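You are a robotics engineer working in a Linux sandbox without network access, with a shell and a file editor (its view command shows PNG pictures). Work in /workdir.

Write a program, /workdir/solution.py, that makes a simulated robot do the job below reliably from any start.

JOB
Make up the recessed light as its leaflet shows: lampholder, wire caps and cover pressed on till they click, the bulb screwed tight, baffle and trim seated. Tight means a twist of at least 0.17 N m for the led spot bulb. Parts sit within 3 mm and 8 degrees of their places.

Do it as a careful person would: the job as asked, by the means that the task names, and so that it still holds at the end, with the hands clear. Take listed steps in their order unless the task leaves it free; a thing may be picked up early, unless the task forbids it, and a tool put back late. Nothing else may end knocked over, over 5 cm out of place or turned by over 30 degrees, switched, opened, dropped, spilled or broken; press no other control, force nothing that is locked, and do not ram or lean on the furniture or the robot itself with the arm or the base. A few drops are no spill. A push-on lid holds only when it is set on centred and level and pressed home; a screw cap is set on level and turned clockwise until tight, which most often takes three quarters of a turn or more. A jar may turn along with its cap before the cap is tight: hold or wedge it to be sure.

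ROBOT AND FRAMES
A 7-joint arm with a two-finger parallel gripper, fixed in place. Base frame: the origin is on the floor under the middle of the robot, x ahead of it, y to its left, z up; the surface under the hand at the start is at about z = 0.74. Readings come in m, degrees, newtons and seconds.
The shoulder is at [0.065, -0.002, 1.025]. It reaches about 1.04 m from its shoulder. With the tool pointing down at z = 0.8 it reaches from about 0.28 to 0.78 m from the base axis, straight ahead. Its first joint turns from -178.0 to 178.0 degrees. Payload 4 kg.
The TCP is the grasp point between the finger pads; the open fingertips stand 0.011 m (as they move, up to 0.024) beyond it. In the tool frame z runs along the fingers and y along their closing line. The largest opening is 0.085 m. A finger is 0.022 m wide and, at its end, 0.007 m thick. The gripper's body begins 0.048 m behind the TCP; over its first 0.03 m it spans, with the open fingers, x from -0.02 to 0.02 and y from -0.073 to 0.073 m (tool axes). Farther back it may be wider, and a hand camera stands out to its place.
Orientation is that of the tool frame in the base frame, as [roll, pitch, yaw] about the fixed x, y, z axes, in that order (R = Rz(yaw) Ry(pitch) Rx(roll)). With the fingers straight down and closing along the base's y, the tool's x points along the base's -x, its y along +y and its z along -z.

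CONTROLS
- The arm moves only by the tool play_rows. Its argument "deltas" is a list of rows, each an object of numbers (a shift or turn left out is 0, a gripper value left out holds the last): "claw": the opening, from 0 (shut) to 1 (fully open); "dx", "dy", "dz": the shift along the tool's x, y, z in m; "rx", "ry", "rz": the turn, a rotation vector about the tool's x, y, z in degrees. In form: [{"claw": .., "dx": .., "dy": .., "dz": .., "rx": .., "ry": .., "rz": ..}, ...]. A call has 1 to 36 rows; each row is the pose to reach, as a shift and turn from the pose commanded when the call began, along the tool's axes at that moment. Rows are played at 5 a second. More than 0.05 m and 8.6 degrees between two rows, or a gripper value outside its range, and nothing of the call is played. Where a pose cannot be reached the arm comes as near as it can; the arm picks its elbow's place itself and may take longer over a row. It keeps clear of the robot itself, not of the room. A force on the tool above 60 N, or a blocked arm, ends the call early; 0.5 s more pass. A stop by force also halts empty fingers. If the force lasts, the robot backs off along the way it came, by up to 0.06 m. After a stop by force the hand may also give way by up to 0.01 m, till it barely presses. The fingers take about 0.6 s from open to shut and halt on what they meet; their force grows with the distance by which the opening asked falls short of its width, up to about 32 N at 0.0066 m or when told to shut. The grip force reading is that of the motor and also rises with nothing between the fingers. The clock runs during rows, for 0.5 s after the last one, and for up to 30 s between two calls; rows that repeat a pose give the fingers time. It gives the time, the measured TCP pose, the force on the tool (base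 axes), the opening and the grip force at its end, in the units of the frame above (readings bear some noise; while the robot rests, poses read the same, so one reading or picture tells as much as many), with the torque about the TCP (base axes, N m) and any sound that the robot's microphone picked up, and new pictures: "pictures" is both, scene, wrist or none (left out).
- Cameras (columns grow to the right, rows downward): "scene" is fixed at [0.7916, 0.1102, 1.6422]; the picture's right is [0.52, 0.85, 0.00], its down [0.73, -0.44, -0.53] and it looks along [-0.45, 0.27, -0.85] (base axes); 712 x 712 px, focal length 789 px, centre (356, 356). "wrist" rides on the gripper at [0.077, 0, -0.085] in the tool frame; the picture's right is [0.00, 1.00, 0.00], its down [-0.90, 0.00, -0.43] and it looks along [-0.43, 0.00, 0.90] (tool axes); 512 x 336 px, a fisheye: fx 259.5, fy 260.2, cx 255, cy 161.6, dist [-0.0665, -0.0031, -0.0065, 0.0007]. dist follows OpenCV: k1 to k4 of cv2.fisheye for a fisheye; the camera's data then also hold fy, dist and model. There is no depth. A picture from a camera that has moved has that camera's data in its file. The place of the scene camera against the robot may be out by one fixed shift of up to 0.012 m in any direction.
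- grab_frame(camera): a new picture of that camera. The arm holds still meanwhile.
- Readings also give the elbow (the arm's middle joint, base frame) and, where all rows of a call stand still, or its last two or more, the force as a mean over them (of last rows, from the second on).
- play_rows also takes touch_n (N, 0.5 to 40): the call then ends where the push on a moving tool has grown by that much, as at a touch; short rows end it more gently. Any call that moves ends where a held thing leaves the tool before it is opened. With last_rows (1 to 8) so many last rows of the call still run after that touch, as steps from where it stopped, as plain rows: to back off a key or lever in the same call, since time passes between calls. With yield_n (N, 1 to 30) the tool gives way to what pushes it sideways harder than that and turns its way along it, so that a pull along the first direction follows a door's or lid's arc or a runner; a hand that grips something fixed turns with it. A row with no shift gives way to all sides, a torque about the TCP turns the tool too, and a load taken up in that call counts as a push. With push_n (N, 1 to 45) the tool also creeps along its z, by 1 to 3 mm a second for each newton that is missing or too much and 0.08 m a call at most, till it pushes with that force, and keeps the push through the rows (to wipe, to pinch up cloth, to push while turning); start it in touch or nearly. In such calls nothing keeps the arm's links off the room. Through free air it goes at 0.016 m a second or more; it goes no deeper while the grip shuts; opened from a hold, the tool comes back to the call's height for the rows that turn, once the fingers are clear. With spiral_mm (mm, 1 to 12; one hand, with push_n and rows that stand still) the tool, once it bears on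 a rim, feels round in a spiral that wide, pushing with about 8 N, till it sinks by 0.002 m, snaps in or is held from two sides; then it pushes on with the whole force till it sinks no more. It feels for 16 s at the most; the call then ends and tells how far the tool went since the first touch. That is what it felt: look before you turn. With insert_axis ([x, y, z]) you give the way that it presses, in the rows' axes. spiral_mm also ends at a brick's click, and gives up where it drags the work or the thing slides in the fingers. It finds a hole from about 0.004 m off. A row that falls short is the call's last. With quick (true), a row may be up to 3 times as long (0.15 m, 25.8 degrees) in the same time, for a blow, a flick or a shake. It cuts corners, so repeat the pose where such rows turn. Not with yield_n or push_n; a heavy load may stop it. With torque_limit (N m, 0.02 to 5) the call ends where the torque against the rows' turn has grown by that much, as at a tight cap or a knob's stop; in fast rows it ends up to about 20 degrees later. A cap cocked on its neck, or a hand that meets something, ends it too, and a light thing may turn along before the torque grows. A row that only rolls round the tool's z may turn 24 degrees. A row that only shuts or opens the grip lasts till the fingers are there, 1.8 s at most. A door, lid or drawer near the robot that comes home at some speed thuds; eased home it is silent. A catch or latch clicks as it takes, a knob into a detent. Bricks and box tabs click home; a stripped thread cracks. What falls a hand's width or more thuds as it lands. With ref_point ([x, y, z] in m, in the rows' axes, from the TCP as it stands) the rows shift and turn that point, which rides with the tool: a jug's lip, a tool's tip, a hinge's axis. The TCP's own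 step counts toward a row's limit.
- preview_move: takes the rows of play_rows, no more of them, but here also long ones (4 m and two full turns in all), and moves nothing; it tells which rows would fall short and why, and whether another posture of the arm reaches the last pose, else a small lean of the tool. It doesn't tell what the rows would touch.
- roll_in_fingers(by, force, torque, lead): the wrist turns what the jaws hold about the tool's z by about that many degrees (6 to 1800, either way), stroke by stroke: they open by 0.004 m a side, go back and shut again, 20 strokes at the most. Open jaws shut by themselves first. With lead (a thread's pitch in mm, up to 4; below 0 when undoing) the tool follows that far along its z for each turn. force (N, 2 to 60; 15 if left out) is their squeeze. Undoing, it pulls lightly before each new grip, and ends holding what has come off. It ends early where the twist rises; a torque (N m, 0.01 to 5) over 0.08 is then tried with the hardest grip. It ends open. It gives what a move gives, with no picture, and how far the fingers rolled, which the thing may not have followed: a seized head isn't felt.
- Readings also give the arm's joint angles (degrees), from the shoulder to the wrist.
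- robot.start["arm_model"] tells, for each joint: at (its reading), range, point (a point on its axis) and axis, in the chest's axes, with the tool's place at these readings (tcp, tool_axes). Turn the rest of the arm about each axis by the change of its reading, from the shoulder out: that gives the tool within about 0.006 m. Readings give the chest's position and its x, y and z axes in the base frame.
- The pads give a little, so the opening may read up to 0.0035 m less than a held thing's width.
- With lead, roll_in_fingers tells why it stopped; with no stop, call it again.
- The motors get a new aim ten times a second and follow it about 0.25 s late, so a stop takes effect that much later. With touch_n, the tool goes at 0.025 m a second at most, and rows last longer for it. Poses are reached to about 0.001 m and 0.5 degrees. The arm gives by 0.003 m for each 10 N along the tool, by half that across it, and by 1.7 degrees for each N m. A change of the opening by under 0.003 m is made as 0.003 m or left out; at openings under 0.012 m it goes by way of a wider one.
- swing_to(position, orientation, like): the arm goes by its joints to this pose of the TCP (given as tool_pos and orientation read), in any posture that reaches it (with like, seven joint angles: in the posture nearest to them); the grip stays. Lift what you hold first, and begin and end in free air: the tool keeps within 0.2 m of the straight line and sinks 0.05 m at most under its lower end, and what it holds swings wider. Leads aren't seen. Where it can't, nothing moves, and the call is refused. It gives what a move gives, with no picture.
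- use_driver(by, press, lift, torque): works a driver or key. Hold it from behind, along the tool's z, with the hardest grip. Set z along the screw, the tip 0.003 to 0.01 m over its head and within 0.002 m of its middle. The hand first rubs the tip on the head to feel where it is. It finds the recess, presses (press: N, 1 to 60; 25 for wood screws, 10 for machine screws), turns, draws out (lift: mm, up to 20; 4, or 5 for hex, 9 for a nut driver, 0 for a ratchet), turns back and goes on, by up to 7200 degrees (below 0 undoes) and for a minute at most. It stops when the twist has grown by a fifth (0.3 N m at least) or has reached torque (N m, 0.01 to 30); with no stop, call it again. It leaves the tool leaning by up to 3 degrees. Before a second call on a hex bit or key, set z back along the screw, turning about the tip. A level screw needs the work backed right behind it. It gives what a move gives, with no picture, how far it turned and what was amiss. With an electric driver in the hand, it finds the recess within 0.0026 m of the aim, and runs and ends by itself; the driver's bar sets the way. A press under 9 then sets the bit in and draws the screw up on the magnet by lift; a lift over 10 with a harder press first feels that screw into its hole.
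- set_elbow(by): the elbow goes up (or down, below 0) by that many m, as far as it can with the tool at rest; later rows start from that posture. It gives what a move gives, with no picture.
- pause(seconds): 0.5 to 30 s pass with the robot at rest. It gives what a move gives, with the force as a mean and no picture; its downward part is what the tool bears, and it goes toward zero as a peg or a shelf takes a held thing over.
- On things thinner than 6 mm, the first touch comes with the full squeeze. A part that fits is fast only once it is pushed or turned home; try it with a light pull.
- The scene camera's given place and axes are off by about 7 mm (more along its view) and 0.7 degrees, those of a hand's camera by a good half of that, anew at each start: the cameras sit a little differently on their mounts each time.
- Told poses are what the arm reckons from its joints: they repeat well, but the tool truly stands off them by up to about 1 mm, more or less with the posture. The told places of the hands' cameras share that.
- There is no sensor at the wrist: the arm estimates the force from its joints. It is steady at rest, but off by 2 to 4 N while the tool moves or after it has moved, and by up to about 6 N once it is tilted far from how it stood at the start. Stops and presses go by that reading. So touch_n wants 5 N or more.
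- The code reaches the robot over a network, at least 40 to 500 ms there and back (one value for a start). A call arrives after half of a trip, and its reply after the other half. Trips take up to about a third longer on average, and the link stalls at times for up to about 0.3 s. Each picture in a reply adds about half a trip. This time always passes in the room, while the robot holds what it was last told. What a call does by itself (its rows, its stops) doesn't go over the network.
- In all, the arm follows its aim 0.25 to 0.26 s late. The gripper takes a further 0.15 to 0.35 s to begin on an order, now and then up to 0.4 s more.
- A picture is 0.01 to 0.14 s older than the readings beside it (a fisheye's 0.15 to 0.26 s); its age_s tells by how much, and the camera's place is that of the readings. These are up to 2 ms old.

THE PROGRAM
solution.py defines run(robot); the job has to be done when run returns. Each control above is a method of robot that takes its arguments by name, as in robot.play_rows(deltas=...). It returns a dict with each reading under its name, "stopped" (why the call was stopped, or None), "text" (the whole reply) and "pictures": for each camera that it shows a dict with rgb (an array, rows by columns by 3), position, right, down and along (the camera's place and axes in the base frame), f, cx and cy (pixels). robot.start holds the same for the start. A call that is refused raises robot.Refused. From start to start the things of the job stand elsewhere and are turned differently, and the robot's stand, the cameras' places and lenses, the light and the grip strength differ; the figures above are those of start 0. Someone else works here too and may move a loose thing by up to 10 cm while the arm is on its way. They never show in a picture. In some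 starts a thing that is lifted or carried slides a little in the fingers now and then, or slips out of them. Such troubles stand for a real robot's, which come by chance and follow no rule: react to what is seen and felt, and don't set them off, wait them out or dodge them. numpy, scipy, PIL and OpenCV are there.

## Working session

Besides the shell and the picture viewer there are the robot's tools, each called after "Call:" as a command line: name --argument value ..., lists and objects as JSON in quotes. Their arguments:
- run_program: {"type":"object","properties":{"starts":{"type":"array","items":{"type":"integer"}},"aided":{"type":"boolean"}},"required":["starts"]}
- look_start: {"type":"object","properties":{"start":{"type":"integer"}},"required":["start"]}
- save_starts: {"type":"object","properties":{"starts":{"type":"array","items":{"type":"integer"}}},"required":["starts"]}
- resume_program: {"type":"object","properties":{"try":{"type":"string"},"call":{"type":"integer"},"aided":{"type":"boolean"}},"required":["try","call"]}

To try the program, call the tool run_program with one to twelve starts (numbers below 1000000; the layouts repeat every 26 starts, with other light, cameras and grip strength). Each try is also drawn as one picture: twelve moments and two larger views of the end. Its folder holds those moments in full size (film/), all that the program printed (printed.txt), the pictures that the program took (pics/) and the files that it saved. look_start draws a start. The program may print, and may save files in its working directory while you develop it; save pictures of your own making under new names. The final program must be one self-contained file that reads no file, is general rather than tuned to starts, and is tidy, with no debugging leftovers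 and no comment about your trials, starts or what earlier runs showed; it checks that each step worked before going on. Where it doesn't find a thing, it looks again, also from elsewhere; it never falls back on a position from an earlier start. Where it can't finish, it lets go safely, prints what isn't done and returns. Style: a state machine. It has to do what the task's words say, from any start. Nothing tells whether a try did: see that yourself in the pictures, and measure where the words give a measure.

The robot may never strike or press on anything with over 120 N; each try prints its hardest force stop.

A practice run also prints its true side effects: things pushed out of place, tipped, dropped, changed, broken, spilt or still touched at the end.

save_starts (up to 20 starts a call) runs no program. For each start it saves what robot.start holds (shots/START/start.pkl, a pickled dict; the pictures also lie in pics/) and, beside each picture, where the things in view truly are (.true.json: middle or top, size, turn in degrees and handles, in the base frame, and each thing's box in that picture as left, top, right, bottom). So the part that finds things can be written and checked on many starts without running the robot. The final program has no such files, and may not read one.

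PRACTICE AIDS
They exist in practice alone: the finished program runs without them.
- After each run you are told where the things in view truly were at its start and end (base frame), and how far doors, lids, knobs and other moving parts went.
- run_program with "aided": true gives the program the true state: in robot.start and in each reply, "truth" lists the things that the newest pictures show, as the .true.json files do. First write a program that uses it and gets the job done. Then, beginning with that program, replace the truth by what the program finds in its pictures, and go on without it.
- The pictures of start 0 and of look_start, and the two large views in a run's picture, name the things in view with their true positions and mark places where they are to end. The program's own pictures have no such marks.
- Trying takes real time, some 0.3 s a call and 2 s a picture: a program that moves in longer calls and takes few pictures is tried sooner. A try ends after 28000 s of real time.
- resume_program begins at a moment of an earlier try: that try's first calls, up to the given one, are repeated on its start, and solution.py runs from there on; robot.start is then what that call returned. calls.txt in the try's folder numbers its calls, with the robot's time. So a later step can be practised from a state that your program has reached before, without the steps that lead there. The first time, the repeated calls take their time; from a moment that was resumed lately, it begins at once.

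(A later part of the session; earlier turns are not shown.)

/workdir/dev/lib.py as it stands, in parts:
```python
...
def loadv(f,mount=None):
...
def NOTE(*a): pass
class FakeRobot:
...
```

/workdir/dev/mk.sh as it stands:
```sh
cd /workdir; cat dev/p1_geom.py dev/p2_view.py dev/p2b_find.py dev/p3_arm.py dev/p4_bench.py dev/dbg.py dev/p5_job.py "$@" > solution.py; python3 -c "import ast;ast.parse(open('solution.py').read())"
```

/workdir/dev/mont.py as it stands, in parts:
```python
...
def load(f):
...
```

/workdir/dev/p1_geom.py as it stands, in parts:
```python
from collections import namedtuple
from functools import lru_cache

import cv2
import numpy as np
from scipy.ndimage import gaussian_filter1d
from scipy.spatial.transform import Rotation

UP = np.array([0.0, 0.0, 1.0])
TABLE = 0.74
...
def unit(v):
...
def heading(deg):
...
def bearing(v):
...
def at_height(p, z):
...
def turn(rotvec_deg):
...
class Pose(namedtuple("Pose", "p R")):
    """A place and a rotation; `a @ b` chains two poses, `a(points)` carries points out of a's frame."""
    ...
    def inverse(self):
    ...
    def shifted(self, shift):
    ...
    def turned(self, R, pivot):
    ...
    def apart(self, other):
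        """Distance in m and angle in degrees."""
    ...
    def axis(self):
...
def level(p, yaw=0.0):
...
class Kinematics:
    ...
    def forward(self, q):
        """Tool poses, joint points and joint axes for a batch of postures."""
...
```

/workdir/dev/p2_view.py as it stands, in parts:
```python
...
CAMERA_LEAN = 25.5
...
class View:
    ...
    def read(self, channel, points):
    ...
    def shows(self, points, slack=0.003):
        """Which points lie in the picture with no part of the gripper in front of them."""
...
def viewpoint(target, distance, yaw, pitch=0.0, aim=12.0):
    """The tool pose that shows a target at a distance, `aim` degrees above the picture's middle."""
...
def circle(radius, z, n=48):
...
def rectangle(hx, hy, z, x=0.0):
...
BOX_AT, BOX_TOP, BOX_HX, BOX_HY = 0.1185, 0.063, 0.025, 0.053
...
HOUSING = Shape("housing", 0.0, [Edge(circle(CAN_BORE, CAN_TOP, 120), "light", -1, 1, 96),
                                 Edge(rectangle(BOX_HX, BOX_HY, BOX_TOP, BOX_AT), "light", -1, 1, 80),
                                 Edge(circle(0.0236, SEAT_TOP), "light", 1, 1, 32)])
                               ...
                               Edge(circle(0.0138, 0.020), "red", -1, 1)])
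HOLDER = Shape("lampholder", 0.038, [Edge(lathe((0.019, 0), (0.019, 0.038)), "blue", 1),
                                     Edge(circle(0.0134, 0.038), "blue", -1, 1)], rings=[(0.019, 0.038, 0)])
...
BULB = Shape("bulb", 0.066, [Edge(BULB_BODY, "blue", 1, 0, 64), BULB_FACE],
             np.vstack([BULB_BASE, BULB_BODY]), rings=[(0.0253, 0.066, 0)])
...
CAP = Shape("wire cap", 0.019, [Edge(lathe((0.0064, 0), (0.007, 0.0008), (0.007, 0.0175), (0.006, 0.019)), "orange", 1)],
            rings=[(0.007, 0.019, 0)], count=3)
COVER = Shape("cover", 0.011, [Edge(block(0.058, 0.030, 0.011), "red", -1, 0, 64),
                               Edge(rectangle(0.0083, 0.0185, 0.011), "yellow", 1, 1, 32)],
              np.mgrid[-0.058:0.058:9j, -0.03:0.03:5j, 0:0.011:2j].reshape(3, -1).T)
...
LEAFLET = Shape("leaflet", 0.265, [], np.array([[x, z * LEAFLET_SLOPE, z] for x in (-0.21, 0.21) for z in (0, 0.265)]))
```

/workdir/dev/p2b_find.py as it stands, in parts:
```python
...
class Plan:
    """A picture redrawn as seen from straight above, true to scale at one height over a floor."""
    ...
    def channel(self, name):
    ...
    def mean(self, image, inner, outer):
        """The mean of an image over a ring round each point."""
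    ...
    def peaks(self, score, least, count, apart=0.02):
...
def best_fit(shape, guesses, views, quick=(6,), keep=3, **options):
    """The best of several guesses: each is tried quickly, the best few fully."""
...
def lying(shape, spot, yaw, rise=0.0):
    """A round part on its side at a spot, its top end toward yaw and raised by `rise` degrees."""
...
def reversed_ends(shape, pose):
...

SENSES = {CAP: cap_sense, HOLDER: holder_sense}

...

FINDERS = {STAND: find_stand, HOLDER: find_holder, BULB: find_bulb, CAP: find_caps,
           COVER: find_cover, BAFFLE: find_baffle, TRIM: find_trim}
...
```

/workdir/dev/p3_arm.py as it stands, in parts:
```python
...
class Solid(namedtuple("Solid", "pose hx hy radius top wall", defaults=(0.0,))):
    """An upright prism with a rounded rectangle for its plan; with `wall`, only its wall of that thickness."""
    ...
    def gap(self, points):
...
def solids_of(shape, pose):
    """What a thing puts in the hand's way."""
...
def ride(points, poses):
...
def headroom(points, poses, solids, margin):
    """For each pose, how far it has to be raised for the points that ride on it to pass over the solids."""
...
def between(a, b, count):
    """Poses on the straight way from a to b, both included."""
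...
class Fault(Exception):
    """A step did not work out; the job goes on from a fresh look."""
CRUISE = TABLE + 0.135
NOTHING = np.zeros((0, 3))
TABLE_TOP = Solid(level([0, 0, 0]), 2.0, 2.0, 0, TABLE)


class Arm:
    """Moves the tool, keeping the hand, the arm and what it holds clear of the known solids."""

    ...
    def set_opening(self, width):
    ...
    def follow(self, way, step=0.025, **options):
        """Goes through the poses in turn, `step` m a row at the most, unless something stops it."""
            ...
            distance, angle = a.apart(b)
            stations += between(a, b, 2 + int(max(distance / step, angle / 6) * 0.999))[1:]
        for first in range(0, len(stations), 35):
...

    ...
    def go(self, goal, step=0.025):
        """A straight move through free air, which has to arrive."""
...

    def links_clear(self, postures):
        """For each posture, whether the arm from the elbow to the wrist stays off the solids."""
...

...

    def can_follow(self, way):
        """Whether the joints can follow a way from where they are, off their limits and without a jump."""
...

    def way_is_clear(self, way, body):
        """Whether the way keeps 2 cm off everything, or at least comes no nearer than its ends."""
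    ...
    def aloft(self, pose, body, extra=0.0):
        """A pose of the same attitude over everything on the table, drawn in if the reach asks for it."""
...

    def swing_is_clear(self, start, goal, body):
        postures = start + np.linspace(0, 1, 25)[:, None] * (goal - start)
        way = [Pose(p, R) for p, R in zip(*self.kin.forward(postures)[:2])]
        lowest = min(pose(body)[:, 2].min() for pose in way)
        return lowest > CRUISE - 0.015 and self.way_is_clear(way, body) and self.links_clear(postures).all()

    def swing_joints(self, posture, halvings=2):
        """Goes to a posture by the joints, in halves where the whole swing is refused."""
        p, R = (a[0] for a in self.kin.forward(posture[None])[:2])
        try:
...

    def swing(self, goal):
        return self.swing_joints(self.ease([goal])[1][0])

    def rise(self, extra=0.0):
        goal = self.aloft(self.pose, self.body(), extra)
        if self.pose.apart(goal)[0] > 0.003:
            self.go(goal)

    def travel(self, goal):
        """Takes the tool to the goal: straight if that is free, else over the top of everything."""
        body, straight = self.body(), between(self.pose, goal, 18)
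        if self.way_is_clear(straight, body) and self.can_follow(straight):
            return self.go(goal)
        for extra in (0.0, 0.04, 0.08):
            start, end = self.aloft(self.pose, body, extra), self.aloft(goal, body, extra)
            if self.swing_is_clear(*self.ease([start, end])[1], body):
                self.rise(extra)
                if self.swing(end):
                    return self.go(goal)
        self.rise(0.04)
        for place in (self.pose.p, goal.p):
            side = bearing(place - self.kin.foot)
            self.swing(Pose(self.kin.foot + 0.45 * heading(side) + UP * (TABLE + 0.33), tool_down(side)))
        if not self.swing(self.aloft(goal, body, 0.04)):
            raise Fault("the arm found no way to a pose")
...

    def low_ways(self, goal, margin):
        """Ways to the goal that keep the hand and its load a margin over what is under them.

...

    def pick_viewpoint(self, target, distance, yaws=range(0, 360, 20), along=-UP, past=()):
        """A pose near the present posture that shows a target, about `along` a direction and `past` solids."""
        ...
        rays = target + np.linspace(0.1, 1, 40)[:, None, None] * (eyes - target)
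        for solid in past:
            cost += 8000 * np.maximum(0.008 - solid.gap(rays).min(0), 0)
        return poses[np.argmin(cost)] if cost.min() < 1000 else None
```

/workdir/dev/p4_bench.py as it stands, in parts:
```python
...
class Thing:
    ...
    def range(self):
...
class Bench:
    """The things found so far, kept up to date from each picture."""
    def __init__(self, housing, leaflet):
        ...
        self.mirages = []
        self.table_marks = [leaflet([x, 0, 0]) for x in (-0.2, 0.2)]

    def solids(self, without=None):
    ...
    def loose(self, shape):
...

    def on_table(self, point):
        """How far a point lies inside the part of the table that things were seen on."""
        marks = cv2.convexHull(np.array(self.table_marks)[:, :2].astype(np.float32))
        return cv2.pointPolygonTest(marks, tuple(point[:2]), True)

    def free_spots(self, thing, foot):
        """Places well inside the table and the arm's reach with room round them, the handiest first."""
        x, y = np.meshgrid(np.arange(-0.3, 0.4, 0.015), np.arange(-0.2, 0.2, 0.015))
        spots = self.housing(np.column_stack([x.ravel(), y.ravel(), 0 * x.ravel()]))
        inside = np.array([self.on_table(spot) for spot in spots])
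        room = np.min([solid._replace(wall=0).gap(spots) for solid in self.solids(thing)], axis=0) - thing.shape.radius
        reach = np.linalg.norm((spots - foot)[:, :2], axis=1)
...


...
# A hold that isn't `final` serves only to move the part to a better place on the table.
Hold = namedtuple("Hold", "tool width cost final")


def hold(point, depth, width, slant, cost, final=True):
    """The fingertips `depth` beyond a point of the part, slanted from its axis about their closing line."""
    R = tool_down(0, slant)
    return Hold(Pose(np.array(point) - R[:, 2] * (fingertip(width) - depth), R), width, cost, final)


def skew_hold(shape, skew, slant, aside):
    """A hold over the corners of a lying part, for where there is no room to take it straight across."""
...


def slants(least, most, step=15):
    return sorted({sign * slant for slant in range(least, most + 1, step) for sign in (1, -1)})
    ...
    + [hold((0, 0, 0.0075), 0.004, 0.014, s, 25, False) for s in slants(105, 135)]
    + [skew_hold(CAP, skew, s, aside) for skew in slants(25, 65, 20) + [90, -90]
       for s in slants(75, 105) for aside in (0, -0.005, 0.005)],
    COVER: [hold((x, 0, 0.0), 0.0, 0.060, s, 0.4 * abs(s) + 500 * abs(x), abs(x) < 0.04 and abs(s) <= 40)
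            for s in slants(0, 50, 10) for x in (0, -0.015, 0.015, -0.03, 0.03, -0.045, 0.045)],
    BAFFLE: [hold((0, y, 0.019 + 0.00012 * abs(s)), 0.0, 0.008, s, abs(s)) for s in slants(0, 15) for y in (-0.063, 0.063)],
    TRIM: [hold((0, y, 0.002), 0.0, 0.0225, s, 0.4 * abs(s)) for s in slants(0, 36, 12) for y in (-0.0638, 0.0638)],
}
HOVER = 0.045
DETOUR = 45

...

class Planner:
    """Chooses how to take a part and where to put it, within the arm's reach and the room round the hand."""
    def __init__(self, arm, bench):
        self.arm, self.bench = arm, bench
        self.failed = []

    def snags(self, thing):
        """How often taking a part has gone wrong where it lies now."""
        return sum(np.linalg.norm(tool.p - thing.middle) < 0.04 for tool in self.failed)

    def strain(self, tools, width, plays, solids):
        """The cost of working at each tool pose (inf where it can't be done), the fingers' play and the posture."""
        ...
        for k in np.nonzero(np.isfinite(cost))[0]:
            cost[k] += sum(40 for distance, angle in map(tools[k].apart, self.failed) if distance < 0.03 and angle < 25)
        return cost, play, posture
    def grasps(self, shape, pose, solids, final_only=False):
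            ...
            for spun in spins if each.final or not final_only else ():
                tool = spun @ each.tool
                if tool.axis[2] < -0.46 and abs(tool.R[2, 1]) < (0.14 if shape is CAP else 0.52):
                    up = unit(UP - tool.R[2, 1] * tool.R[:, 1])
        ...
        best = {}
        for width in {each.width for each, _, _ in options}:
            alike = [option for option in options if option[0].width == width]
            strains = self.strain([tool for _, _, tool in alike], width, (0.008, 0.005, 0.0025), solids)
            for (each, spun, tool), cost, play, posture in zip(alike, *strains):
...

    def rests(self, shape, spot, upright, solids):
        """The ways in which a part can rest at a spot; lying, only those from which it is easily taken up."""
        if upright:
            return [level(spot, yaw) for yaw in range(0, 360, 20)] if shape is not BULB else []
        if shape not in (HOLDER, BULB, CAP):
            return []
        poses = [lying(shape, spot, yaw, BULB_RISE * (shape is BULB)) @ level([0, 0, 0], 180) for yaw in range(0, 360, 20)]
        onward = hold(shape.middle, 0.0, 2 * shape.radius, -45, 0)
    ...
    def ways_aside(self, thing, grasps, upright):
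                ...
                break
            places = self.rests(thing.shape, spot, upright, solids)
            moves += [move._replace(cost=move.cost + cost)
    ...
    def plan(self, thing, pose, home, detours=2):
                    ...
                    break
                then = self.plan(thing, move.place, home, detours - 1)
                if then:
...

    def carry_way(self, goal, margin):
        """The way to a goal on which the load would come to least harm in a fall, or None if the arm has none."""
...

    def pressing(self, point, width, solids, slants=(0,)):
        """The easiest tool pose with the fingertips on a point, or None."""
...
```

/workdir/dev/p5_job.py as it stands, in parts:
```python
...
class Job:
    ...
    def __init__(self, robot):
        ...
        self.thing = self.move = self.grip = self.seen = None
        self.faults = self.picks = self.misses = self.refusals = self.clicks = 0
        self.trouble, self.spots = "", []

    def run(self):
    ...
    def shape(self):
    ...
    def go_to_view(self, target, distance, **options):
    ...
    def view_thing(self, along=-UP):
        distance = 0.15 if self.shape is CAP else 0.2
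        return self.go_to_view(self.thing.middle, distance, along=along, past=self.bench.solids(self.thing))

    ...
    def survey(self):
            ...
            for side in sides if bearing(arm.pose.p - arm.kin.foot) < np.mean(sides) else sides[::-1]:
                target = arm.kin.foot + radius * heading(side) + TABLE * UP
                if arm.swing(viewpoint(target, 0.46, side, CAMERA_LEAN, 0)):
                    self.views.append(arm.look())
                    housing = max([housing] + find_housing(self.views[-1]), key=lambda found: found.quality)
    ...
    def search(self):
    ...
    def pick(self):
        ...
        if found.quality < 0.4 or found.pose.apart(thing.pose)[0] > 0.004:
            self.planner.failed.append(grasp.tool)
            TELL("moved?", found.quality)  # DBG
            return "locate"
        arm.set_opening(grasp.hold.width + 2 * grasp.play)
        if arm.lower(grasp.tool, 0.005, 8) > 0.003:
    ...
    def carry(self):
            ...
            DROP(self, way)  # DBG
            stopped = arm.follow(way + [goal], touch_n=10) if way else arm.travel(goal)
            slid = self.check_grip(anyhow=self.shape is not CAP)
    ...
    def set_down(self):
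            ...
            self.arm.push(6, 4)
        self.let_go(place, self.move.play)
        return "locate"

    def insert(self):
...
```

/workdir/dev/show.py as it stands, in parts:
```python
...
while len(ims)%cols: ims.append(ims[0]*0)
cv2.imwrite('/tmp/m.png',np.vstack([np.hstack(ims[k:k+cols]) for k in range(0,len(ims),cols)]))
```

```bash
cd /workdir; cp -r dev /tmp/dev_bak_028; python3 - <<'E'
s=open('dev/p3_arm.py').read()
def rep(a,b,cnt=1):
    global s
    assert s.count(a)>=1,a
    s=s.replace(a,b)
rep('''TABLE_TOP = Solid(level([0, 0, 0]), 2.0, 2.0, 0, TABLE)
''','''TABLE_TOP = Solid(level([0, 0, 0]), 2.0, 2.0, 0, TABLE)
# The robot's own mast, and the space that the camera head on it may take up.
MAST_AT, MAST_RADIUS, HEAD_RADIUS, HEAD_BOTTOM = (-0.044, 0.17), 0.025, 0.1, 1.47
CLEAR_OF_MAST = 50
''')
rep('''        self.clicks = 0
''','''        self.clicks = 0
        self.failed = []
''')
a=s.index('    def links_clear'); b=s.index('    def can_follow')
s=s[:a]+'''    def link_room(self, postures):
        """For each posture, the room that the arm has to spare from the things on the bench and from its mast."""
        joints = self.kin.forward(postures)[2]
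        points = np.concatenate([joints[:, 1:6] + k * (joints[:, 2:7] - joints[:, 1:6]) for k in (0.25, 0.5, 0.75, 1)], 1)
        side = np.linalg.norm(points[..., :2] - MAST_AT, axis=-1)
        head = np.hypot(np.maximum(side - HEAD_RADIUS, 0), np.maximum(HEAD_BOTTOM - points[..., 2], 0))
        bench = np.min([solid.gap(points) for solid in self.solids + [TABLE_TOP]], axis=0)
        return bench.min(1) - 0.07, np.minimum(side - MAST_RADIUS, head).min(1) - 0.07

    def ease(self, poses):
        """For each pose, the margin in degrees with which the arm can hold it (below 0: it can't), and how."""
        postures, margin = self.kin.postures([pose.p for pose in poses], [pose.R for pose in poses])
        radius = np.array([np.hypot(*(pose.p - self.kin.foot)[:2]) for pose in poses])
        bench, mast = self.link_room(postures)
        return np.where((bench > 0) & (radius > 0.18), np.minimum(margin, 8 + 600 * mast), -99.0), postures

    def setbacks(self, tool):
        """How often something has gone wrong at about this pose."""
        return sum(distance < 0.03 and angle < 25 for distance, angle in map(tool.apart, self.failed))

'''+s[b:]
a=s.index('    def swing_is_clear'); b=s.index('    def swing_joints')
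s=s[:a]+'''    def swing_is_clear(self, start, goal, body):
        """Whether the joints can go straight from one posture to another, with the hand kept high."""
        postures = start + np.linspace(0, 1, 25)[:, None] * (goal - start)
        way = [Pose(p, R) for p, R in zip(*self.kin.forward(postures)[:2])]
        lowest, room = ride(body, way)[..., 2].min(1), np.minimum(*self.link_room(postures))
        return (lowest.min() > min(CRUISE - 0.015, lowest[0] - 0.002) and room.min() > min(0, room[0]) - 0.002
                and self.way_is_clear(way, body))

'''+s[b:]
a=s.index('    def swing(self'); b=s.index('    def rise(')
s=s[:a]+'''    def swing(self, goal):
        """Goes to a pose by the joints: directly, or by way of one or two postures that hold the hand high."""
        start, end, body = self.joints, self.ease([goal])[1][0], self.body()
        stops = [start, end, np.r_[min(start[0], CLEAR_OF_MAST), start[1:]]]
        stops += [posture - (0, back, 0, 0, 0, 0, 0) for back in (15, 35) for posture in (start, end)]
        stops += [np.array([min(posture[0], CLEAR_OF_MAST), 20, 0, 75, 0, 85, posture[6]]) for posture in (start, end)]
        is_clear = lru_cache(lambda a, b: self.swing_is_clear(stops[a], stops[b], body))
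        for route in ([0, *vias, 1] for count in range(3) for vias in permutations(range(2, len(stops)), count)):
            if all(map(is_clear, route, route[1:])):
                if len(route) > 2: NOTE("route", route)  # DBG
                if all(self.swing_joints(stops[k]) for k in route[1:]):
                    return
                break
        raise Fault("the arm found no way to a pose")

'''+s[b:]
a=s.index('    def travel('); b=s.index('    def low_ways')
s=s[:a]+'''    def travel(self, goal):
        """Takes the tool to the goal: straight if that is free, else over the top of everything."""
        body, straight = self.body(), between(self.pose, goal, 18)
        distance, angle = self.pose.apart(goal)
        self.failed.append(goal)
        if not (self.way_is_clear(straight, body) and ((distance < 0.06 and angle < 15) or self.can_follow(straight))):
            for extra in (0.0, 0.04, 0.08):
                start, end = self.aloft(self.pose, body, extra), self.aloft(goal, body, extra)
                if self.swing_is_clear(*self.ease([start, end])[1], body):
                    break
            self.rise(extra)
            self.swing(end)
        self.go(goal)
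        self.failed.pop()

'''+s[b:]
rep('''        for solid in past:
            cost += 8000 * np.maximum(0.008 - solid.gap(rays).min(0), 0)
''','''        sight = np.min([solid.gap(rays).min(0) for solid in (*past, TABLE_TOP)], axis=0)
        cost += 8000 * np.maximum(0.008 - sight, 0) + 1000 * (sight < 0.004) + [60 * self.setbacks(pose) for pose in poses]
''')
open('dev/p3_arm.py','w').write(s)

s=open('dev/p1_geom.py').read()
rep('from functools import lru_cache\n','from functools import lru_cache\nfrom itertools import permutations\n')
open('dev/p1_geom.py','w').write(s)

s=open('dev/p4_bench.py').read()
rep('''        self.arm, self.bench = arm, bench
        self.failed = []
''','''        self.arm, self.bench = arm, bench
''')
rep('for tool in self.failed)','for tool in self.arm.failed)')
rep('''sum(40 for distance, angle in map(tools[k].apart, self.failed) if distance < 0.03 and angle < 25)''','''40 * (self.arm.setbacks(tools[k]) + self.arm.setbacks(tools[k].shifted(UP * HOVER)))''')
open('dev/p4_bench.py','w').write(s)

s=open('dev/p5_job.py').read()
rep('self.planner.failed','self.arm.failed')
rep('''                target = arm.kin.foot + radius * heading(side) + TABLE * UP
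                if arm.swing(viewpoint(target, 0.46, side, CAMERA_LEAN, 0)):
''','''                poses = [viewpoint(arm.kin.foot + (radius + more) * heading(side) + TABLE * UP, 0.46, side, CAMERA_LEAN, 0)
                         for more in (0, 0.06, 0.12, 0.18)]
                for pose in [pose for pose, margin in zip(poses, arm.ease(poses)[0]) if margin > 8][:1]:
                    arm.swing(pose)
''')
rep('''        distance = 0.15 if self.shape is CAP else 0.2
        return self.go_to_view(self.thing.middle, distance, along=along, past=self.bench.solids(self.thing))''','''        past = self.bench.solids(self.thing) if self.shape.radius < 0.05 else ()
        return self.go_to_view(self.thing.middle, 0.15 if self.shape is CAP else 0.2, along=along, past=past)''')
open('dev/p5_job.py','w').write(s)
E
cat dev/lib.py dev/ev3.py; cat dev/way.py
```

```text
import pickle,glob,sys,os,time
_D=os.path.dirname(os.path.abspath(__file__))
for _f in ('p1_geom.py','p2_view.py','p2b_find.py','p3_arm.py','p4_bench.py'): exec(compile(open(f'{_D}/{_f}').read(),f'{_D}/{_f}','exec'))
from mont import mont
np.set_printoptions(precision=4,suppress=True,linewidth=160)
def loadv(f,mount=None):
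    d=pickle.load(open(f,'rb')); v=View(d['pic'],Pose(d['p'],d['R']),d.get('width',0.085),d.get('mount',np.zeros(6)) if mount is None else mount); v.d=d; v.name=os.path.basename(f); return v
def startv(i):
    s=pickle.load(open(f'/workdir/shots/{i}/start.pkl','rb'))
    return View(s['pictures']['wrist'],Pose(np.array(s['tool_pos']),Rotation.from_euler('xyz',s['orientation'],degrees=True).as_matrix()),0.085,np.zeros(6))
def bgr(v,gamma=1): return (255*(np.clip(v.rgb,0,255)/255)**gamma).astype(np.uint8)[:,:,::-1].copy()
def draw(v,items,sc=1,gamma=0.8,crop=None):
    im=cv2.resize(bgr(v,gamma),None,fx=sc,fy=sc,interpolation=cv2.INTER_CUBIC)
    for it in items:
        sh,pose=it[:2]; col=it[3] if len(it)>3 else (0,255,0)
        for e in sh.edges:
            o=outline(e,pose.inverse()(v.eye.p))
            if o is None: continue
            for p,s in zip(v.project(pose(o[0])),v.shows(pose(o[0]),0)):
                q=((p+.5)*sc-.5).round().astype(int); cv2.rectangle(im,tuple(q),tuple(q+(sc>1.5)),col if s else (0,0,255),-1)
        if len(it)>2 and it[2]: cv2.putText(im,it[2],tuple((v.project(pose.p)*sc).astype(int)),0,0.45,(255,0,0),1)
    if crop is not None:
        c=(v.project(crop[0])*sc).astype(int); h=crop[1]
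        im=cv2.getRectSubPix(im,(2*h,2*h),(float(c[0]),float(c[1])))
    return im

def LOG(*a): pass
def NOTE(*a): pass
class FakeRobot:
    def __init__(s,i): s.start=pickle.load(open(f'/workdir/shots/{i}/start.pkl','rb'))
import sys; sys.path.insert(0,'/workdir/dev')
from lib import *
from multiprocessing import Pool
cv2.setNumThreads(1)
W=pickle.load(open('/workdir/dev/W.pkl','rb'))
SH={s.name:s for s in list(FINDERS)+[HOUSING,LEAFLET]}
def one(w):
    i,things,marks=w
    P={n:Pose(p,R) for n,p,R in things}; H=P['housing']
    B=Bench(H,P['leaflet']); B.table_marks=marks
    B.things+=[Thing(SH[n],Pose(p,R)) for n,p,R in things if SH[n] in FINDERS]
    a=Arm(FakeRobot(i)); pl=Planner(a,B)
    steps=[(HOLDER,H@level([0,0,0.022])),(BULB,H@level([0,0,0.049]))]+[(CAP,H@level([BOX_AT,k*WIRE_PITCH,0.0405])) for k in (0,-1,1)]+[(COVER,H@level([BOX_AT,0,0.0535],90)),(BAFFLE,H@level([0,0,0.0675])),(TRIM,H@level([0,0,0.097]))]
    s=f'{i:2d}'; t0=time.process_time()
    for sh,home in steps:
        s+=f' | {sh.name[-4:]}'
        for n in range(4):
            a.solids=B.solids()
            opts=[(t,pl.plan(t,t.pose,home,2-min(n,2))) for t in B.loose(sh)]
            opts=[o for o in opts if o[1]]
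            if not opts:
                t=B.loose(sh)[0]; s+=f' NONE(r{np.hypot(*(t.middle-a.kin.foot)[:2]):.2f}) {pl.slide(t) if sh is COVER else ""}'; t.pose=home; t.fixed=True; break
            t,m=min(opts,key=lambda o:o[1].cost)
            s+=f' {m.cost:.0f}'+('' if m.grasp.play>0.007 else f'p{m.grasp.play*1000:.0f}')
            t.pose=m.place
            if m.final: t.fixed=True; break
    return s+f' t{time.process_time()-t0:.0f}'
if __name__=='__main__':
    sel=[int(x) for x in sys.argv[1:]]
    for s in Pool(2).imap(one,[w for w in W if not sel or w[0] in sel]): print(s,flush=True)
import sys; sys.path.insert(0,'/workdir/dev')
from lib import *
import re
SH={s.name:s for s in list(FINDERS)+[HOUSING,LEAFLET]}
def cases(pat):
  for d in sorted(glob.glob('/workdir/runs/'+pat)):
    L=open(d+'/log.txt').read().split('\n')
    for i,l in enumerate(L):
        if l.startswith('## way'):
            f=[x.split()[2] for x in L[:i] if x.startswith('## pic')][-1]; x=pickle.load(open(d+'/'+f,'rb'))
            q=np.array([[float(a) for a in re.search(r'q: \[([^\]]*)',y)[1].split()] for y in L[:i] if y.startswith('t:')][-1])
            nx=[y.split()[2] for y in L[i:] if y.startswith('## pic')][0]; y=pickle.load(open(d+'/'+nx,'rb'))
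            if y['grip'] is None: continue
            a=Arm(FakeRobot(int(d.split('start')[1])%26 if os.path.exists(f"/workdir/shots/{int(d.split('start')[1])%26}") else 0)); a.pose=Pose(x['p'],x['R']); a.joints=q; a.width=x['width']
            sh=[s for s in FINDERS if s.name.split()[-1]==f.split('_')[1]][0]
            a.load=Pose(*x['grip'])(sh.hull)
            a.solids=[s for n,p,R,fx in x['things'] if np.linalg.norm(p-x['thing'][0])>1e-6 for s in solids_of(SH[n],Pose(p,R))]
            yield d,f,l,a,Pose(y['p'],y['R'])
if __name__=='__main__':
  np.set_printoptions(precision=0)
  for d,f,l,a,goal in cases(sys.argv[1]):
    x=pickle.load(open(d+'/'+f,'rb')); B=Bench(Pose(*x['H']),Pose(*x['H'])); B.table_marks=[B.housing([x,y,0]) for x in (-.25,.38) for y in (-.19,.2)]
    t=time.time(); w=Planner(a,B).carry_way(goal,0.011)
    print(d[-7:],f[:9],l[7:],'->',(len(w),round(max(k(a.load)[:,2].min() for k in w)-TABLE,3)) if w else (None,a.joints,a.ease([a.pose,goal])[1]),'%.1fs'%(time.time()-t)) if 'None' in l or not w else 0
```

```bash
cd /workdir; python3 - <<'E'
def rep(a,b,cnt=1):
    global s
    assert s.count(a)>=1,a
    s=s.replace(a,b)
s=open('dev/p3_arm.py').read()
a=s.index('    def low_ways'); b=s.index('    def pick_viewpoint')
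s=s[:a]+'''    def low_ways(self, track, goal, margin):
        """Ways to the goal that take the load along a track, with it and the hand a margin over what is under them.

        One turns the tool the shortest way round, the other as the joints would."""
        middle, (first, last) = self.load.mean(0), self.ease([self.pose, goal])[1]
        along = np.r_[0, np.cumsum(np.linalg.norm(np.diff(track[:, :2], axis=0), axis=1) + 1e-6)]
        count = 2 + int(max(along[-1] / 0.018, np.abs(last - first).max() / 6.5))
        share = np.linspace(0, 1, count)
        places = np.column_stack([np.interp(share * along[-1], along, c) for c in track.T])
        for turns in ([pose.R for pose in between(self.pose, goal, count)],
                      self.kin.forward(first + share[:, None] * (last - first))[1]):
            way = [Pose(at_height(p - R @ middle, TABLE - 0.05), R) for p, R in zip(places, turns)]
            rise = headroom(self.body(), way, self.solids + [TABLE_TOP], margin)
            rise[[0, -1]] = np.maximum(rise[[0, -1]], np.array([self.pose.p[2], goal.p[2]]) - way[0].p[2])
            steps_apart = np.abs(np.arange(count) - np.arange(count)[:, None])
            rise = (rise - 0.03 * np.maximum(steps_apart - 1, 0)).max(1)
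            yield [pose.shifted(UP * k) for pose, k in zip(way, rise)]

'''+s[b:]
rep('angle / 6) * 0.999','angle / 7.5) * 0.999')
open('dev/p3_arm.py','w').write(s)

s=open('dev/p1_geom.py').read()
rep('from scipy.spatial','from scipy.sparse import coo_matrix\nfrom scipy.sparse.csgraph import dijkstra\nfrom scipy.spatial')
open('dev/p1_geom.py','w').write(s)

s=open('dev/p4_bench.py').read()
rep('[leaflet([x, 0, 0]) for x in (-0.2, 0.2)]','[leaflet([x, y, 0]) for x in (-0.2, 0.2) for y in (0, 0.15)]')
rep('''    def on_table(self, point):
        """How far a point lies inside the part of the table that things were seen on."""
        marks = cv2.convexHull(np.array(self.table_marks)[:, :2].astype(np.float32))
        return cv2.pointPolygonTest(marks, tuple(point[:2]), True)
''','''    def on_table(self, points):
        """How far points lie inside the part of the table that things were seen on."""
        sides = ConvexHull(np.array(self.table_marks)[:, :2]).equations
        return -(points[..., :2] @ sides[:, :2].T + sides[:, 2]).max(-1)

    def harm(self, places):
        """How likely a part that fell from these places is to go astray: more so from high up and near an edge."""
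        inside = self.on_table(places)
        return 1 + (places[..., 2] - TABLE) / 0.03 * (0.5 + 8 * np.exp(-inside / 0.1)) + 1000 * np.maximum(-inside, 0)

    def grid(self):
        x, y = np.meshgrid(np.arange(-0.36, 0.48, 0.015), np.arange(-0.27, 0.3, 0.015))
        return self.housing(np.stack([x, y, 0 * x], axis=-1))
''')
rep('''        x, y = np.meshgrid(np.arange(-0.3, 0.4, 0.015), np.arange(-0.2, 0.2, 0.015))
        spots = self.housing(np.column_stack([x.ravel(), y.ravel(), 0 * x.ravel()]))
        inside = np.array([self.on_table(spot) for spot in spots])
''','''        spots = self.grid().reshape(-1, 3)
        inside = self.on_table(spots)
''')
a=s.index('    def carry_way'); b=s.index('    def pressing')
s=s[:a]+'''    def safest_track(self, start, end, radius, reach):
        """The track over the bench with the least harm from a fall along it, for a load of a radius, within a reach."""
        cells = self.bench.grid()
        for solid in self.arm.solids:
            cells[..., 2] = np.maximum(cells[..., 2], solid.top * (solid._replace(wall=0).side(cells) < radius))
        index, cells = np.arange(cells[..., 0].size).reshape(cells.shape[:2]), cells.reshape(-1, 3) + UP * 0.011
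        out = np.linalg.norm((cells - self.arm.kin.foot)[:, :2], axis=1)
        harm = self.bench.harm(cells) + 1000 * np.maximum(np.maximum(out - reach, 0.33 - out), 0)
        a, b = np.hstack([[p.ravel(), q.ravel()] for p, q in (
            (index[1:], index[:-1]), (index[:, 1:], index[:, :-1]),
            (index[1:, 1:], index[:-1, :-1]), (index[1:, :-1], index[:-1, 1:]))])
        graph = coo_matrix((np.linalg.norm(cells[a] - cells[b], axis=1) * (harm[a] + harm[b]), (a, b)), (len(cells),) * 2)
        first, last = (np.argmin(np.linalg.norm((cells - p)[:, :2], axis=1)) for p in (start, end))
        onward, path = dijkstra(graph, False, last, True)[1], [first]
        while path[-1] != last:
            path.append(onward[path[-1]])
        return np.vstack([start, gaussian_filter1d(cells[path], 1.5, axis=0, mode="nearest")[1:-1], end])

    def carry_way(self, goal, margin):
        """The way to a goal on which the load would come to least harm in a fall, or None if the arm has none."""
        arm, middle = self.arm, self.arm.load.mean(0)
        start, end = arm.pose(middle), goal(middle)
        radius = np.linalg.norm((arm.load - middle) @ goal.R[:2].T, axis=1).max() + margin + 0.01
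        share, length = np.linspace(0, 1, 20)[:, None], np.linalg.norm(end - start)
        aside = np.sin(np.pi * share) * np.cross(UP, unit(at_height(end - start, 0)))
        tracks = [start + share * (end - start) + bow * aside for bow in (0, -0.08, 0.08, -0.16, 0.16) if abs(bow) <= length]
        tracks += [self.safest_track(start, end, radius, reach) for reach in (0.76, 0.7, 0.64) if length > 0.05]

        def risk(way):
            poses = [arm.pose] + way + [goal]
            lowest = np.array([at_height(pose(middle), pose(arm.load)[:, 2].min()) for pose in poses])
            harm = self.bench.harm(lowest)
            return (harm[1:] + harm[:-1]) @ np.maximum(np.linalg.norm(np.diff(lowest, axis=0), axis=1), 0.018)

        ways = [way for track in tracks for way in arm.low_ways(track, goal, margin)]
        return next(filter(arm.can_follow, sorted(ways, key=risk)), None)

'''+s[b:]

# skew holds that settle
rep('''Hold = namedtuple("Hold", "tool width cost final")
''','''# With `skew`, the fingers come askew, `span` apart, and turn the part by that angle about its x as they shut.
Hold = namedtuple("Hold", "tool width cost final skew span")
''')
rep("R), width, cost, final)","R), width, cost, final, 0, width)")
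a=s.index('def skew_hold'); b=s.index('def slants')
s=s[:a]+'''def cramped_hold(shape, across, skew, slant, aside):
    """A hold for a lying part with little room round it: by its sides (`across` 0) or its ends (90), maybe askew."""
    width, span = (round(float(np.abs(heading(a)[:2]) @ (2 * shape.radius, shape.height)), 3) for a in (across, across + skew))
    straight = hold(shape.middle, 0.005, width, slant, 25 + 0.5 * abs(skew) + 1000 * abs(aside), False)
    tool = straight.tool.turned(turn([across, 0, 0]), shape.middle)
    return straight._replace(tool=tool.shifted(aside * tool.R[:, 0]), skew=skew, span=span)


'''+s[b:]
rep('''    + [skew_hold(CAP, skew, s, aside) for skew in slants(25, 65, 20) + [90, -90]
       for s in slants(75, 105) for aside in (0, -0.005, 0.005)],
''','''    + [cramped_hold(CAP, across, skew, s, aside) for across in (0, 90, -90) for skew in (0, -13, 13, -26, 26)
       for s in slants(75, 105) for aside in (0, -0.005, 0.005) if abs(skew) < 20 or not across],
''')
rep('''-0.045, 0.045)],
''','''-0.045, 0.045)]
    + [hold((-0.03 * np.sign(s), 0, COVER.height), 0.0, 0.060, s, 0, False) for s in slants(120, 132, 6)],
''')
rep('''                tool = spun @ each.tool
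''','''                spun = spun.turned(turn(spun.R[:, 0] * each.skew), spun(shape.middle)) if each.skew else spun
                tool = spun @ each.tool
''')
rep('''        for width in {each.width for each, _, _ in options}:
            alike = [option for option in options if option[0].width == width]
            strains = self.strain([tool for _, _, tool in alike], width, (0.008, 0.005, 0.0025), solids)''','''        for span in {each.span for each, _, _ in options}:
            alike = [option for option in options if option[0].span == span]
            strains = self.strain([tool for _, _, tool in alike], span, (0.008, 0.005, 0.0025), solids)''')
rep('''        if shape not in (HOLDER, BULB, CAP):
            return []
''','''        if shape is COVER:
            return [lying(COVER, spot, yaw, 18) @ level([0, 0, 0], spin) for yaw in range(0, 360, 20) for spin in (0, 180)]
        if shape not in (HOLDER, BULB, CAP):
            return []
''')
rep('''        """The ways in which a part can rest at a spot; lying, only those from which it is easily taken up."""''','''        """The ways to put a part down at a spot; lying, only those from which it is easily taken up.

        The cover is turned over by standing it on its end, leaning so that it falls right side up."""''')
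rep('''                then = self.plan(thing, move.place, home, detours - 1)''','''                then = self.plan(thing, settled(thing.shape, move.place), home, detours - 1)''')
rep('''HOVER = 0.045
''','''HOVER = 0.045
''')
rep('''class Planner:''','''def settled(shape, pose):
    """Where a part that is put down in a pose comes to rest."""
    if shape is not COVER or pose.axis[2] > 0.99:
        return pose
    yaw = bearing(-pose.axis)
    return level(at_height(pose.p + 0.04 * heading(yaw), TABLE), yaw)


class Planner:''')
open('dev/p4_bench.py','w').write(s)

s=open('dev/p1_geom.py').read()
rep('from scipy.spatial.transform','from scipy.spatial import ConvexHull\nfrom scipy.spatial.transform')
open('dev/p1_geom.py','w').write(s)

s=open('dev/p5_job.py').read()
rep('arm.set_opening(grasp.hold.width + 2 * grasp.play)','arm.set_opening(grasp.hold.span + 2 * grasp.play)')
rep('stopped = arm.follow(way + [goal], touch_n=10) if way else arm.travel(goal)','stopped = arm.follow(way + [goal], 0.035) if way else arm.travel(goal)')
rep('''        self.let_go(place, self.move.play)
        return "locate"
''','''        self.let_go(settled(self.shape, place), self.move.play)
        return "locate"
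''')
open('dev/p5_job.py','w').write(s)

s=open('dev/p2b_find.py').read()
a=s.index('SENSES = {'); b=s.index('FINDERS = {')
s=s[:a]+'''def cover_sense(view, pose):
    """Above 0 where the picture shows the cover's yellow label at the pose's top, below 0 where at its bottom."""
    end_on = unit(pose.inverse()(view.eye.p) - COVER.middle)[2]
    label = pose(np.mgrid[-0.008:0.008:5j, -0.018:0.018:9j, 0:1].reshape(3, -1).T + UP * COVER.height * (end_on > 0))
    return np.sign(end_on) * (np.mean(view.read("yellow", label) > 0.3) - 0.2) * view.shows(label).mean()


SENSES = {CAP: cap_sense, HOLDER: holder_sense, COVER: cover_sense}


def find_cover(view, floor):
    plan = Plan(view, COVER.height, floor)
    score = plan.mean(plan.channel("yellow") > 0.4, 0, 0.016) * plan.mean(plan.channel("warm") < -0.03, 0.021, 0.029)
    fits = [best_fit(COVER, [level(p, yaw) for yaw in range(0, 180, 12)], [view]) for p in plan.peaks(score, 0.12, 2)]
    if not any(f.quality > 0.7 for f in fits):
        dark = plan.channel("red") < 0.75
        for p in plan.peaks(plan.mean(dark, 0, 0.05) - 1.5 * plan.mean(dark, 0.068, 0.08), 0.3, 2, 0.05):
            found = best_fit(COVER, [reversed_ends(COVER, level(p, yaw)) for yaw in range(0, 180, 15)], [view], (10, 6))
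            if found.quality > 0.8 and view.read("red", found.pose(0.8 * COVER.hull)).max() < 0.8:
                fits.append(found)
    return fits


'''+s[b:]
open('dev/p2b_find.py','w').write(s)
E
cat > /tmp/t.py <<'E'
import sys; sys.path.insert(0,'/workdir/dev')
from lib import *
from multiprocessing import Pool
cv2.setNumThreads(1)
def one(f):
    v=loadv(f); H=v.d['H']
    return [(f[14:],round(x.quality,2),Pose(*H).inverse()(x.pose.p).round(3) if H else None, round(cover_sense(v,x.pose),2)) for x in find_cover(v,TABLE) if x.pose.axis[2]<0]
fs=[f for f in sorted(glob.glob('/workdir/runs/028*/v*.pkl')+glob.glob('/workdir/runs/024_start6/v*.pkl')) if any(k in f for k in('survey','calib','locate','search','examine')) and not any(k in f for k in ('baffle','trim'))]
t=time.time(); R=sum(Pool(2).map(one,fs),[]); print(len(fs),time.time()-t,len(R))
for r in R[:40]: print(*r)
E
python3 /tmp/t.py
```

```text
431 29.542223691940308 21
028_start30/v061_cover_examine.pkl 0.89 [ 0.208 -0.006  0.011] 0.2
028_start30/v062_cover_examine.pkl 0.95 [ 0.209 -0.007  0.011] 0.2
028_start30/v063_cover_examine.pkl 0.81 [ 0.207 -0.007  0.011] 0.2
028_start30/v067_cover_search.pkl 1.0 [ 0.208 -0.005  0.011] 0.2
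028_start30/v070_cover_search.pkl 0.96 [ 0.208 -0.006  0.011] 0.2
028_start30/v078_cover_examine.pkl 0.86 [ 0.209 -0.005  0.011] 0.2
028_start30/v079_cover_examine.pkl 0.96 [ 0.209 -0.006  0.011] 0.2
028_start30/v095_cover_search.pkl 0.96 [ 0.208 -0.012  0.011] 0.2
028_start30/v097_cover_search.pkl 0.92 [ 0.208 -0.007  0.011] 0.17
028_start30/v098_cover_search.pkl 0.98 [ 0.21  -0.006  0.011] 0.2
028_start30/v104_cover_examine.pkl 0.89 [ 0.209 -0.005  0.011] 0.2
028_start30/v105_cover_examine.pkl 0.96 [ 0.209 -0.007  0.011] 0.2
028_start30/v121_cover_search.pkl 0.92 [ 0.208 -0.013  0.011] 0.2
028_start30/v123_cover_search.pkl 0.94 [ 0.208 -0.006  0.011] 0.17
028_start30/v124_cover_search.pkl 0.98 [ 0.21  -0.006  0.011] 0.2
028_start30/v130_cover_examine.pkl 0.83 [ 0.208 -0.006  0.011] 0.2
028_start30/v131_cover_examine.pkl 0.94 [ 0.209 -0.007  0.011] 0.2
028_start30/v149_cover_search.pkl 0.92 [ 0.208 -0.006  0.011] 0.17
028_start30/v150_cover_search.pkl 0.98 [ 0.21  -0.006  0.011] 0.2
028_start30/v156_cover_examine.pkl 0.84 [ 0.208 -0.006  0.011] 0.2
028_start30/v157_cover_examine.pkl 0.95 [ 0.209 -0.007  0.011] 0.2
```

```bash
cd /workdir; python3 - <<'E'
def rep(a,b,cnt=1):
    global s
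    assert s.count(a)>=1,a
    s=s.replace(a,b)
s=open('dev/p4_bench.py').read()
rep('def rests(self, shape, spot, upright, solids):','def rests(self, thing, spot, upright, solids):')
rep('''        if upright:
            return [level(spot, yaw)''','''        shape = thing.shape
        if upright:
            return [level(spot, yaw)''')
rep('''        if shape is COVER:
            return [lying''','''        if shape is COVER and thing.pose.axis[2] < 0:
            return [lying''')
rep('self.rests(thing.shape, spot','self.rests(thing, spot')
open('dev/p4_bench.py','w').write(s)
s=open('dev/ev3.py').read()
rep("B.table_marks=marks","B.table_marks+=marks")
rep("t.pose=m.place","t.pose=settled(sh,m.place)")
rep("    a=Arm(FakeRobot(i))","    if os.environ.get('INV'):\n        c=B.loose(COVER)[0]; c.pose=reversed_ends(COVER,H@level([0.21,0,0],i*40))\n    a=Arm(FakeRobot(i))")
rep("    s=f'{i:2d}'","    if os.environ.get('INV'): steps=steps[5:6]; B.things=[t for t in B.things if t.shape not in (CAP,HOLDER,BULB)]\n    s=f'{i:2d}'")
open('dev/ev3.py','w').write(s)
E
cat > dev/way.py <<'E'
import sys; sys.path.insert(0,'/workdir/dev')
from lib import *
import re
from multiprocessing import Pool
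cv2.setNumThreads(1)
SH={s.name:s for s in list(FINDERS)+[HOUSING,LEAFLET]}
def one(d):
    L=open(d+'/log.txt').read().split('\n'); marks=None; im=np.full((300,420,3),255,np.uint8); out=[]
    for i,l in enumerate(L):
        if l.startswith('## way'):
            f=[x.split()[2] for x in L[:i] if x.startswith('## pic')][-1]; x=pickle.load(open(d+'/'+f,'rb'))
            q=np.array([[float(a) for a in re.search(r'q: \[([^\]]*)',y)[1].split()] for y in L[:i] if y.startswith('t:')][-1])
            nx=[y.split()[2] for y in L[i:] if y.startswith('## pic')][0]; y=pickle.load(open(d+'/'+nx,'rb'))
            if y['grip'] is None or 'pick' not in f: continue
            a=Arm(FakeRobot(0)); a.pose=Pose(x['p'],x['R']); a.joints=q; a.width=x['width']
            sh=[s for s in FINDERS if s.name.split()[-1]==f.split('_')[1]][0]
            a.load=Pose(*x['grip'])(sh.hull)
            a.solids=[s for n,p,R,fx in x['things'] if np.linalg.norm(p-x['thing'][0])>1e-6 for s in solids_of(SH[n],Pose(p,R))]
            P={n:Pose(p,R) for n,p,R,fx in x['things']}; B=Bench(P['housing'],P['leaflet'])
            marks=marks or [p for n,p,R,fx in x['things'] if n!='leaflet']; B.table_marks+=marks
            px=lambda p:tuple(((B.housing.inverse()(p)[:2]*(1,-1)+(0.36,0.36))*480).astype(int))
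            t=time.time(); w=Planner(a,B).carry_way(Pose(y['p'],y['R']),0.011)
            out.append(f"{f.split('_')[1][:4]}{len(w) if w else None}/{l.split()[2]}({time.time()-t:.1f})")
            col={'lampholder':(0,0,0),'bulb':(0,180,0),'cap':(0,120,255),'cover':(255,0,0)}.get(f.split('_')[1],(200,0,200))
            for k in w or []: cv2.circle(im,px(k(a.load.mean(0))),1+int((k(a.load)[:,2].min()-TABLE)*30),col,1)
    cv2.polylines(im,[cv2.convexHull(np.array([px(p) for p in B.table_marks]))],1,(150,150,150))
    cv2.circle(im,px(B.housing.p),32,(90,90,90)); cv2.polylines(im,[np.array([px(p) for p in B.housing(rectangle(BOX_HX,BOX_HY,0,BOX_AT))])],1,(90,90,90))
    cv2.putText(im,d[-7:],(3,14),0,0.45,(0,0,0),1)
    return d[-7:]+' '+' '.join(out),im
R=Pool(2).map(one,sorted(sum([glob.glob('/workdir/runs/'+p) for p in sys.argv[1:]],[])))
for r in R: print(r[0])
ims=[r[1] for r in R]
while len(ims)%3: ims.append(ims[0]*0)
cv2.imwrite('/tmp/m.png',np.vstack([np.hstack(ims[k:k+3]) for k in range(0,len(ims),3)]))
E
python3 dev/way.py '028_start[23][014678]' '028_start4[12]' 027_start3; INV=1 python3 dev/ev3.py 0 1 2 7 12 14 20 24
```

```text
_start3 lamp17/17(0.4) bulb24/26(0.4) cap19/25(0.0) cap8/10(0.1) cap6/7(0.1) cap20/26(0.0) cap14/26(0.3) cap17/22(0.2) cap27/35(0.2) cap10/13(0.2) cove16/20(0.3) baff13/17(0.2) trim14/17(0.4)
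start26 lamp8/10(0.2) bulb16/20(0.4) cap13/16(0.0) cap23/29(0.0) cap14/17(0.2) cap8/10(0.1) capNone/None(0.0) cap14/26(0.3) cap15/19(0.2) cap12/14(0.2) cove11/13(0.2) baff14/18(0.2) trim17/18(0.4)
start27 lamp25/18(0.3) bulb27/27(0.6) cap26/18(0.5) cap21/27(0.0) cap9/11(0.2) cap13/16(0.1) cap21/26(0.0) cap15/22(0.3) cap8/10(0.1) cap20/26(0.0) cap14/20(0.3) cove9/12(0.2) baff17/21(0.3) trim17/18(0.4)
start30 lamp9/11(0.2) bulb29/24(0.5) cap25/32(0.1) cap8/11(0.1) capNone/None(0.0) cap13/16(0.4) cap25/33(0.3) cap10/13(0.2)
start31 lamp11/13(0.5) bulb28/32(0.5) cap21/27(0.0) cap10/17(0.2) cap32/41(0.3) cap9/11(0.2) cap25/32(0.0) cap13/17(0.2) coveNone/None(0.4) baff16/19(0.3) trim17/20(0.4)
start34 lamp31/27(0.4) bulb22/31(0.4) cap15/22(0.3) cap22/28(0.0) cap8/11(0.1) cap25/32(0.2) cap14/16(0.3) cap11/14(0.0) cap22/28(0.0) cap12/14(0.3) cove10/13(0.2) baff17/21(0.3) trim17/19(0.5) trim15/15(0.3)
start36 lamp11/12(0.3) bulb15/19(0.3) cap13/16(0.2) cap19/25(0.0) cap10/11(0.2) cap7/7(0.1) cap21/27(0.0) cap12/14(0.2) cap24/31(0.3) cap11/13(0.2) cove12/16(0.2) baff23/16(0.2) trim18/21(0.4)
start37 lamp18/18(0.4) bulb30/21(0.4) cap19/28(0.5) cap22/28(0.0) cap15/20(0.3) cap21/27(0.0) cap15/26(0.3) cap17/22(0.4) cap29/37(0.1) cap10/13(0.2) cove16/19(0.3) baff14/18(0.2) trim18/20(0.4)
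start41 lamp19/16(0.4) bulbNone/None(0.4) cap23/30(0.5) cap29/37(0.1) cap20/32(0.5) cap22/28(0.3) cap11/13(0.3) cap12/11(0.1) cap26/33(0.1) cap13/17(0.2) cove15/19(0.2) baff19/23(0.3) trim19/20(0.4)
start42 lamp14/15(0.3) bulb17/28(0.6) cap12/17(0.3) cap27/34(0.1) cap9/11(0.2) cap24/31(0.1) cap15/28(0.3) cap9/11(0.1) cap20/25(0.0) cap14/20(0.3) cove15/19(0.3) baff12/16(0.2) trim13/17(0.4)
 0 | over NONE(r0.73) None t0
 1 | over NONE(r0.60) [-0.0532 -0.0847 -0.    ] t0
 2 | over NONE(r0.58) [ 0.0269 -0.0296 -0.    ] t0
 7 | over 113 21 t1
12 | over 96 17 t0
14 | over 89 23 t1
24 | over NONE(r0.65) [-0.0353 -0.0936 -0.    ] t0
```

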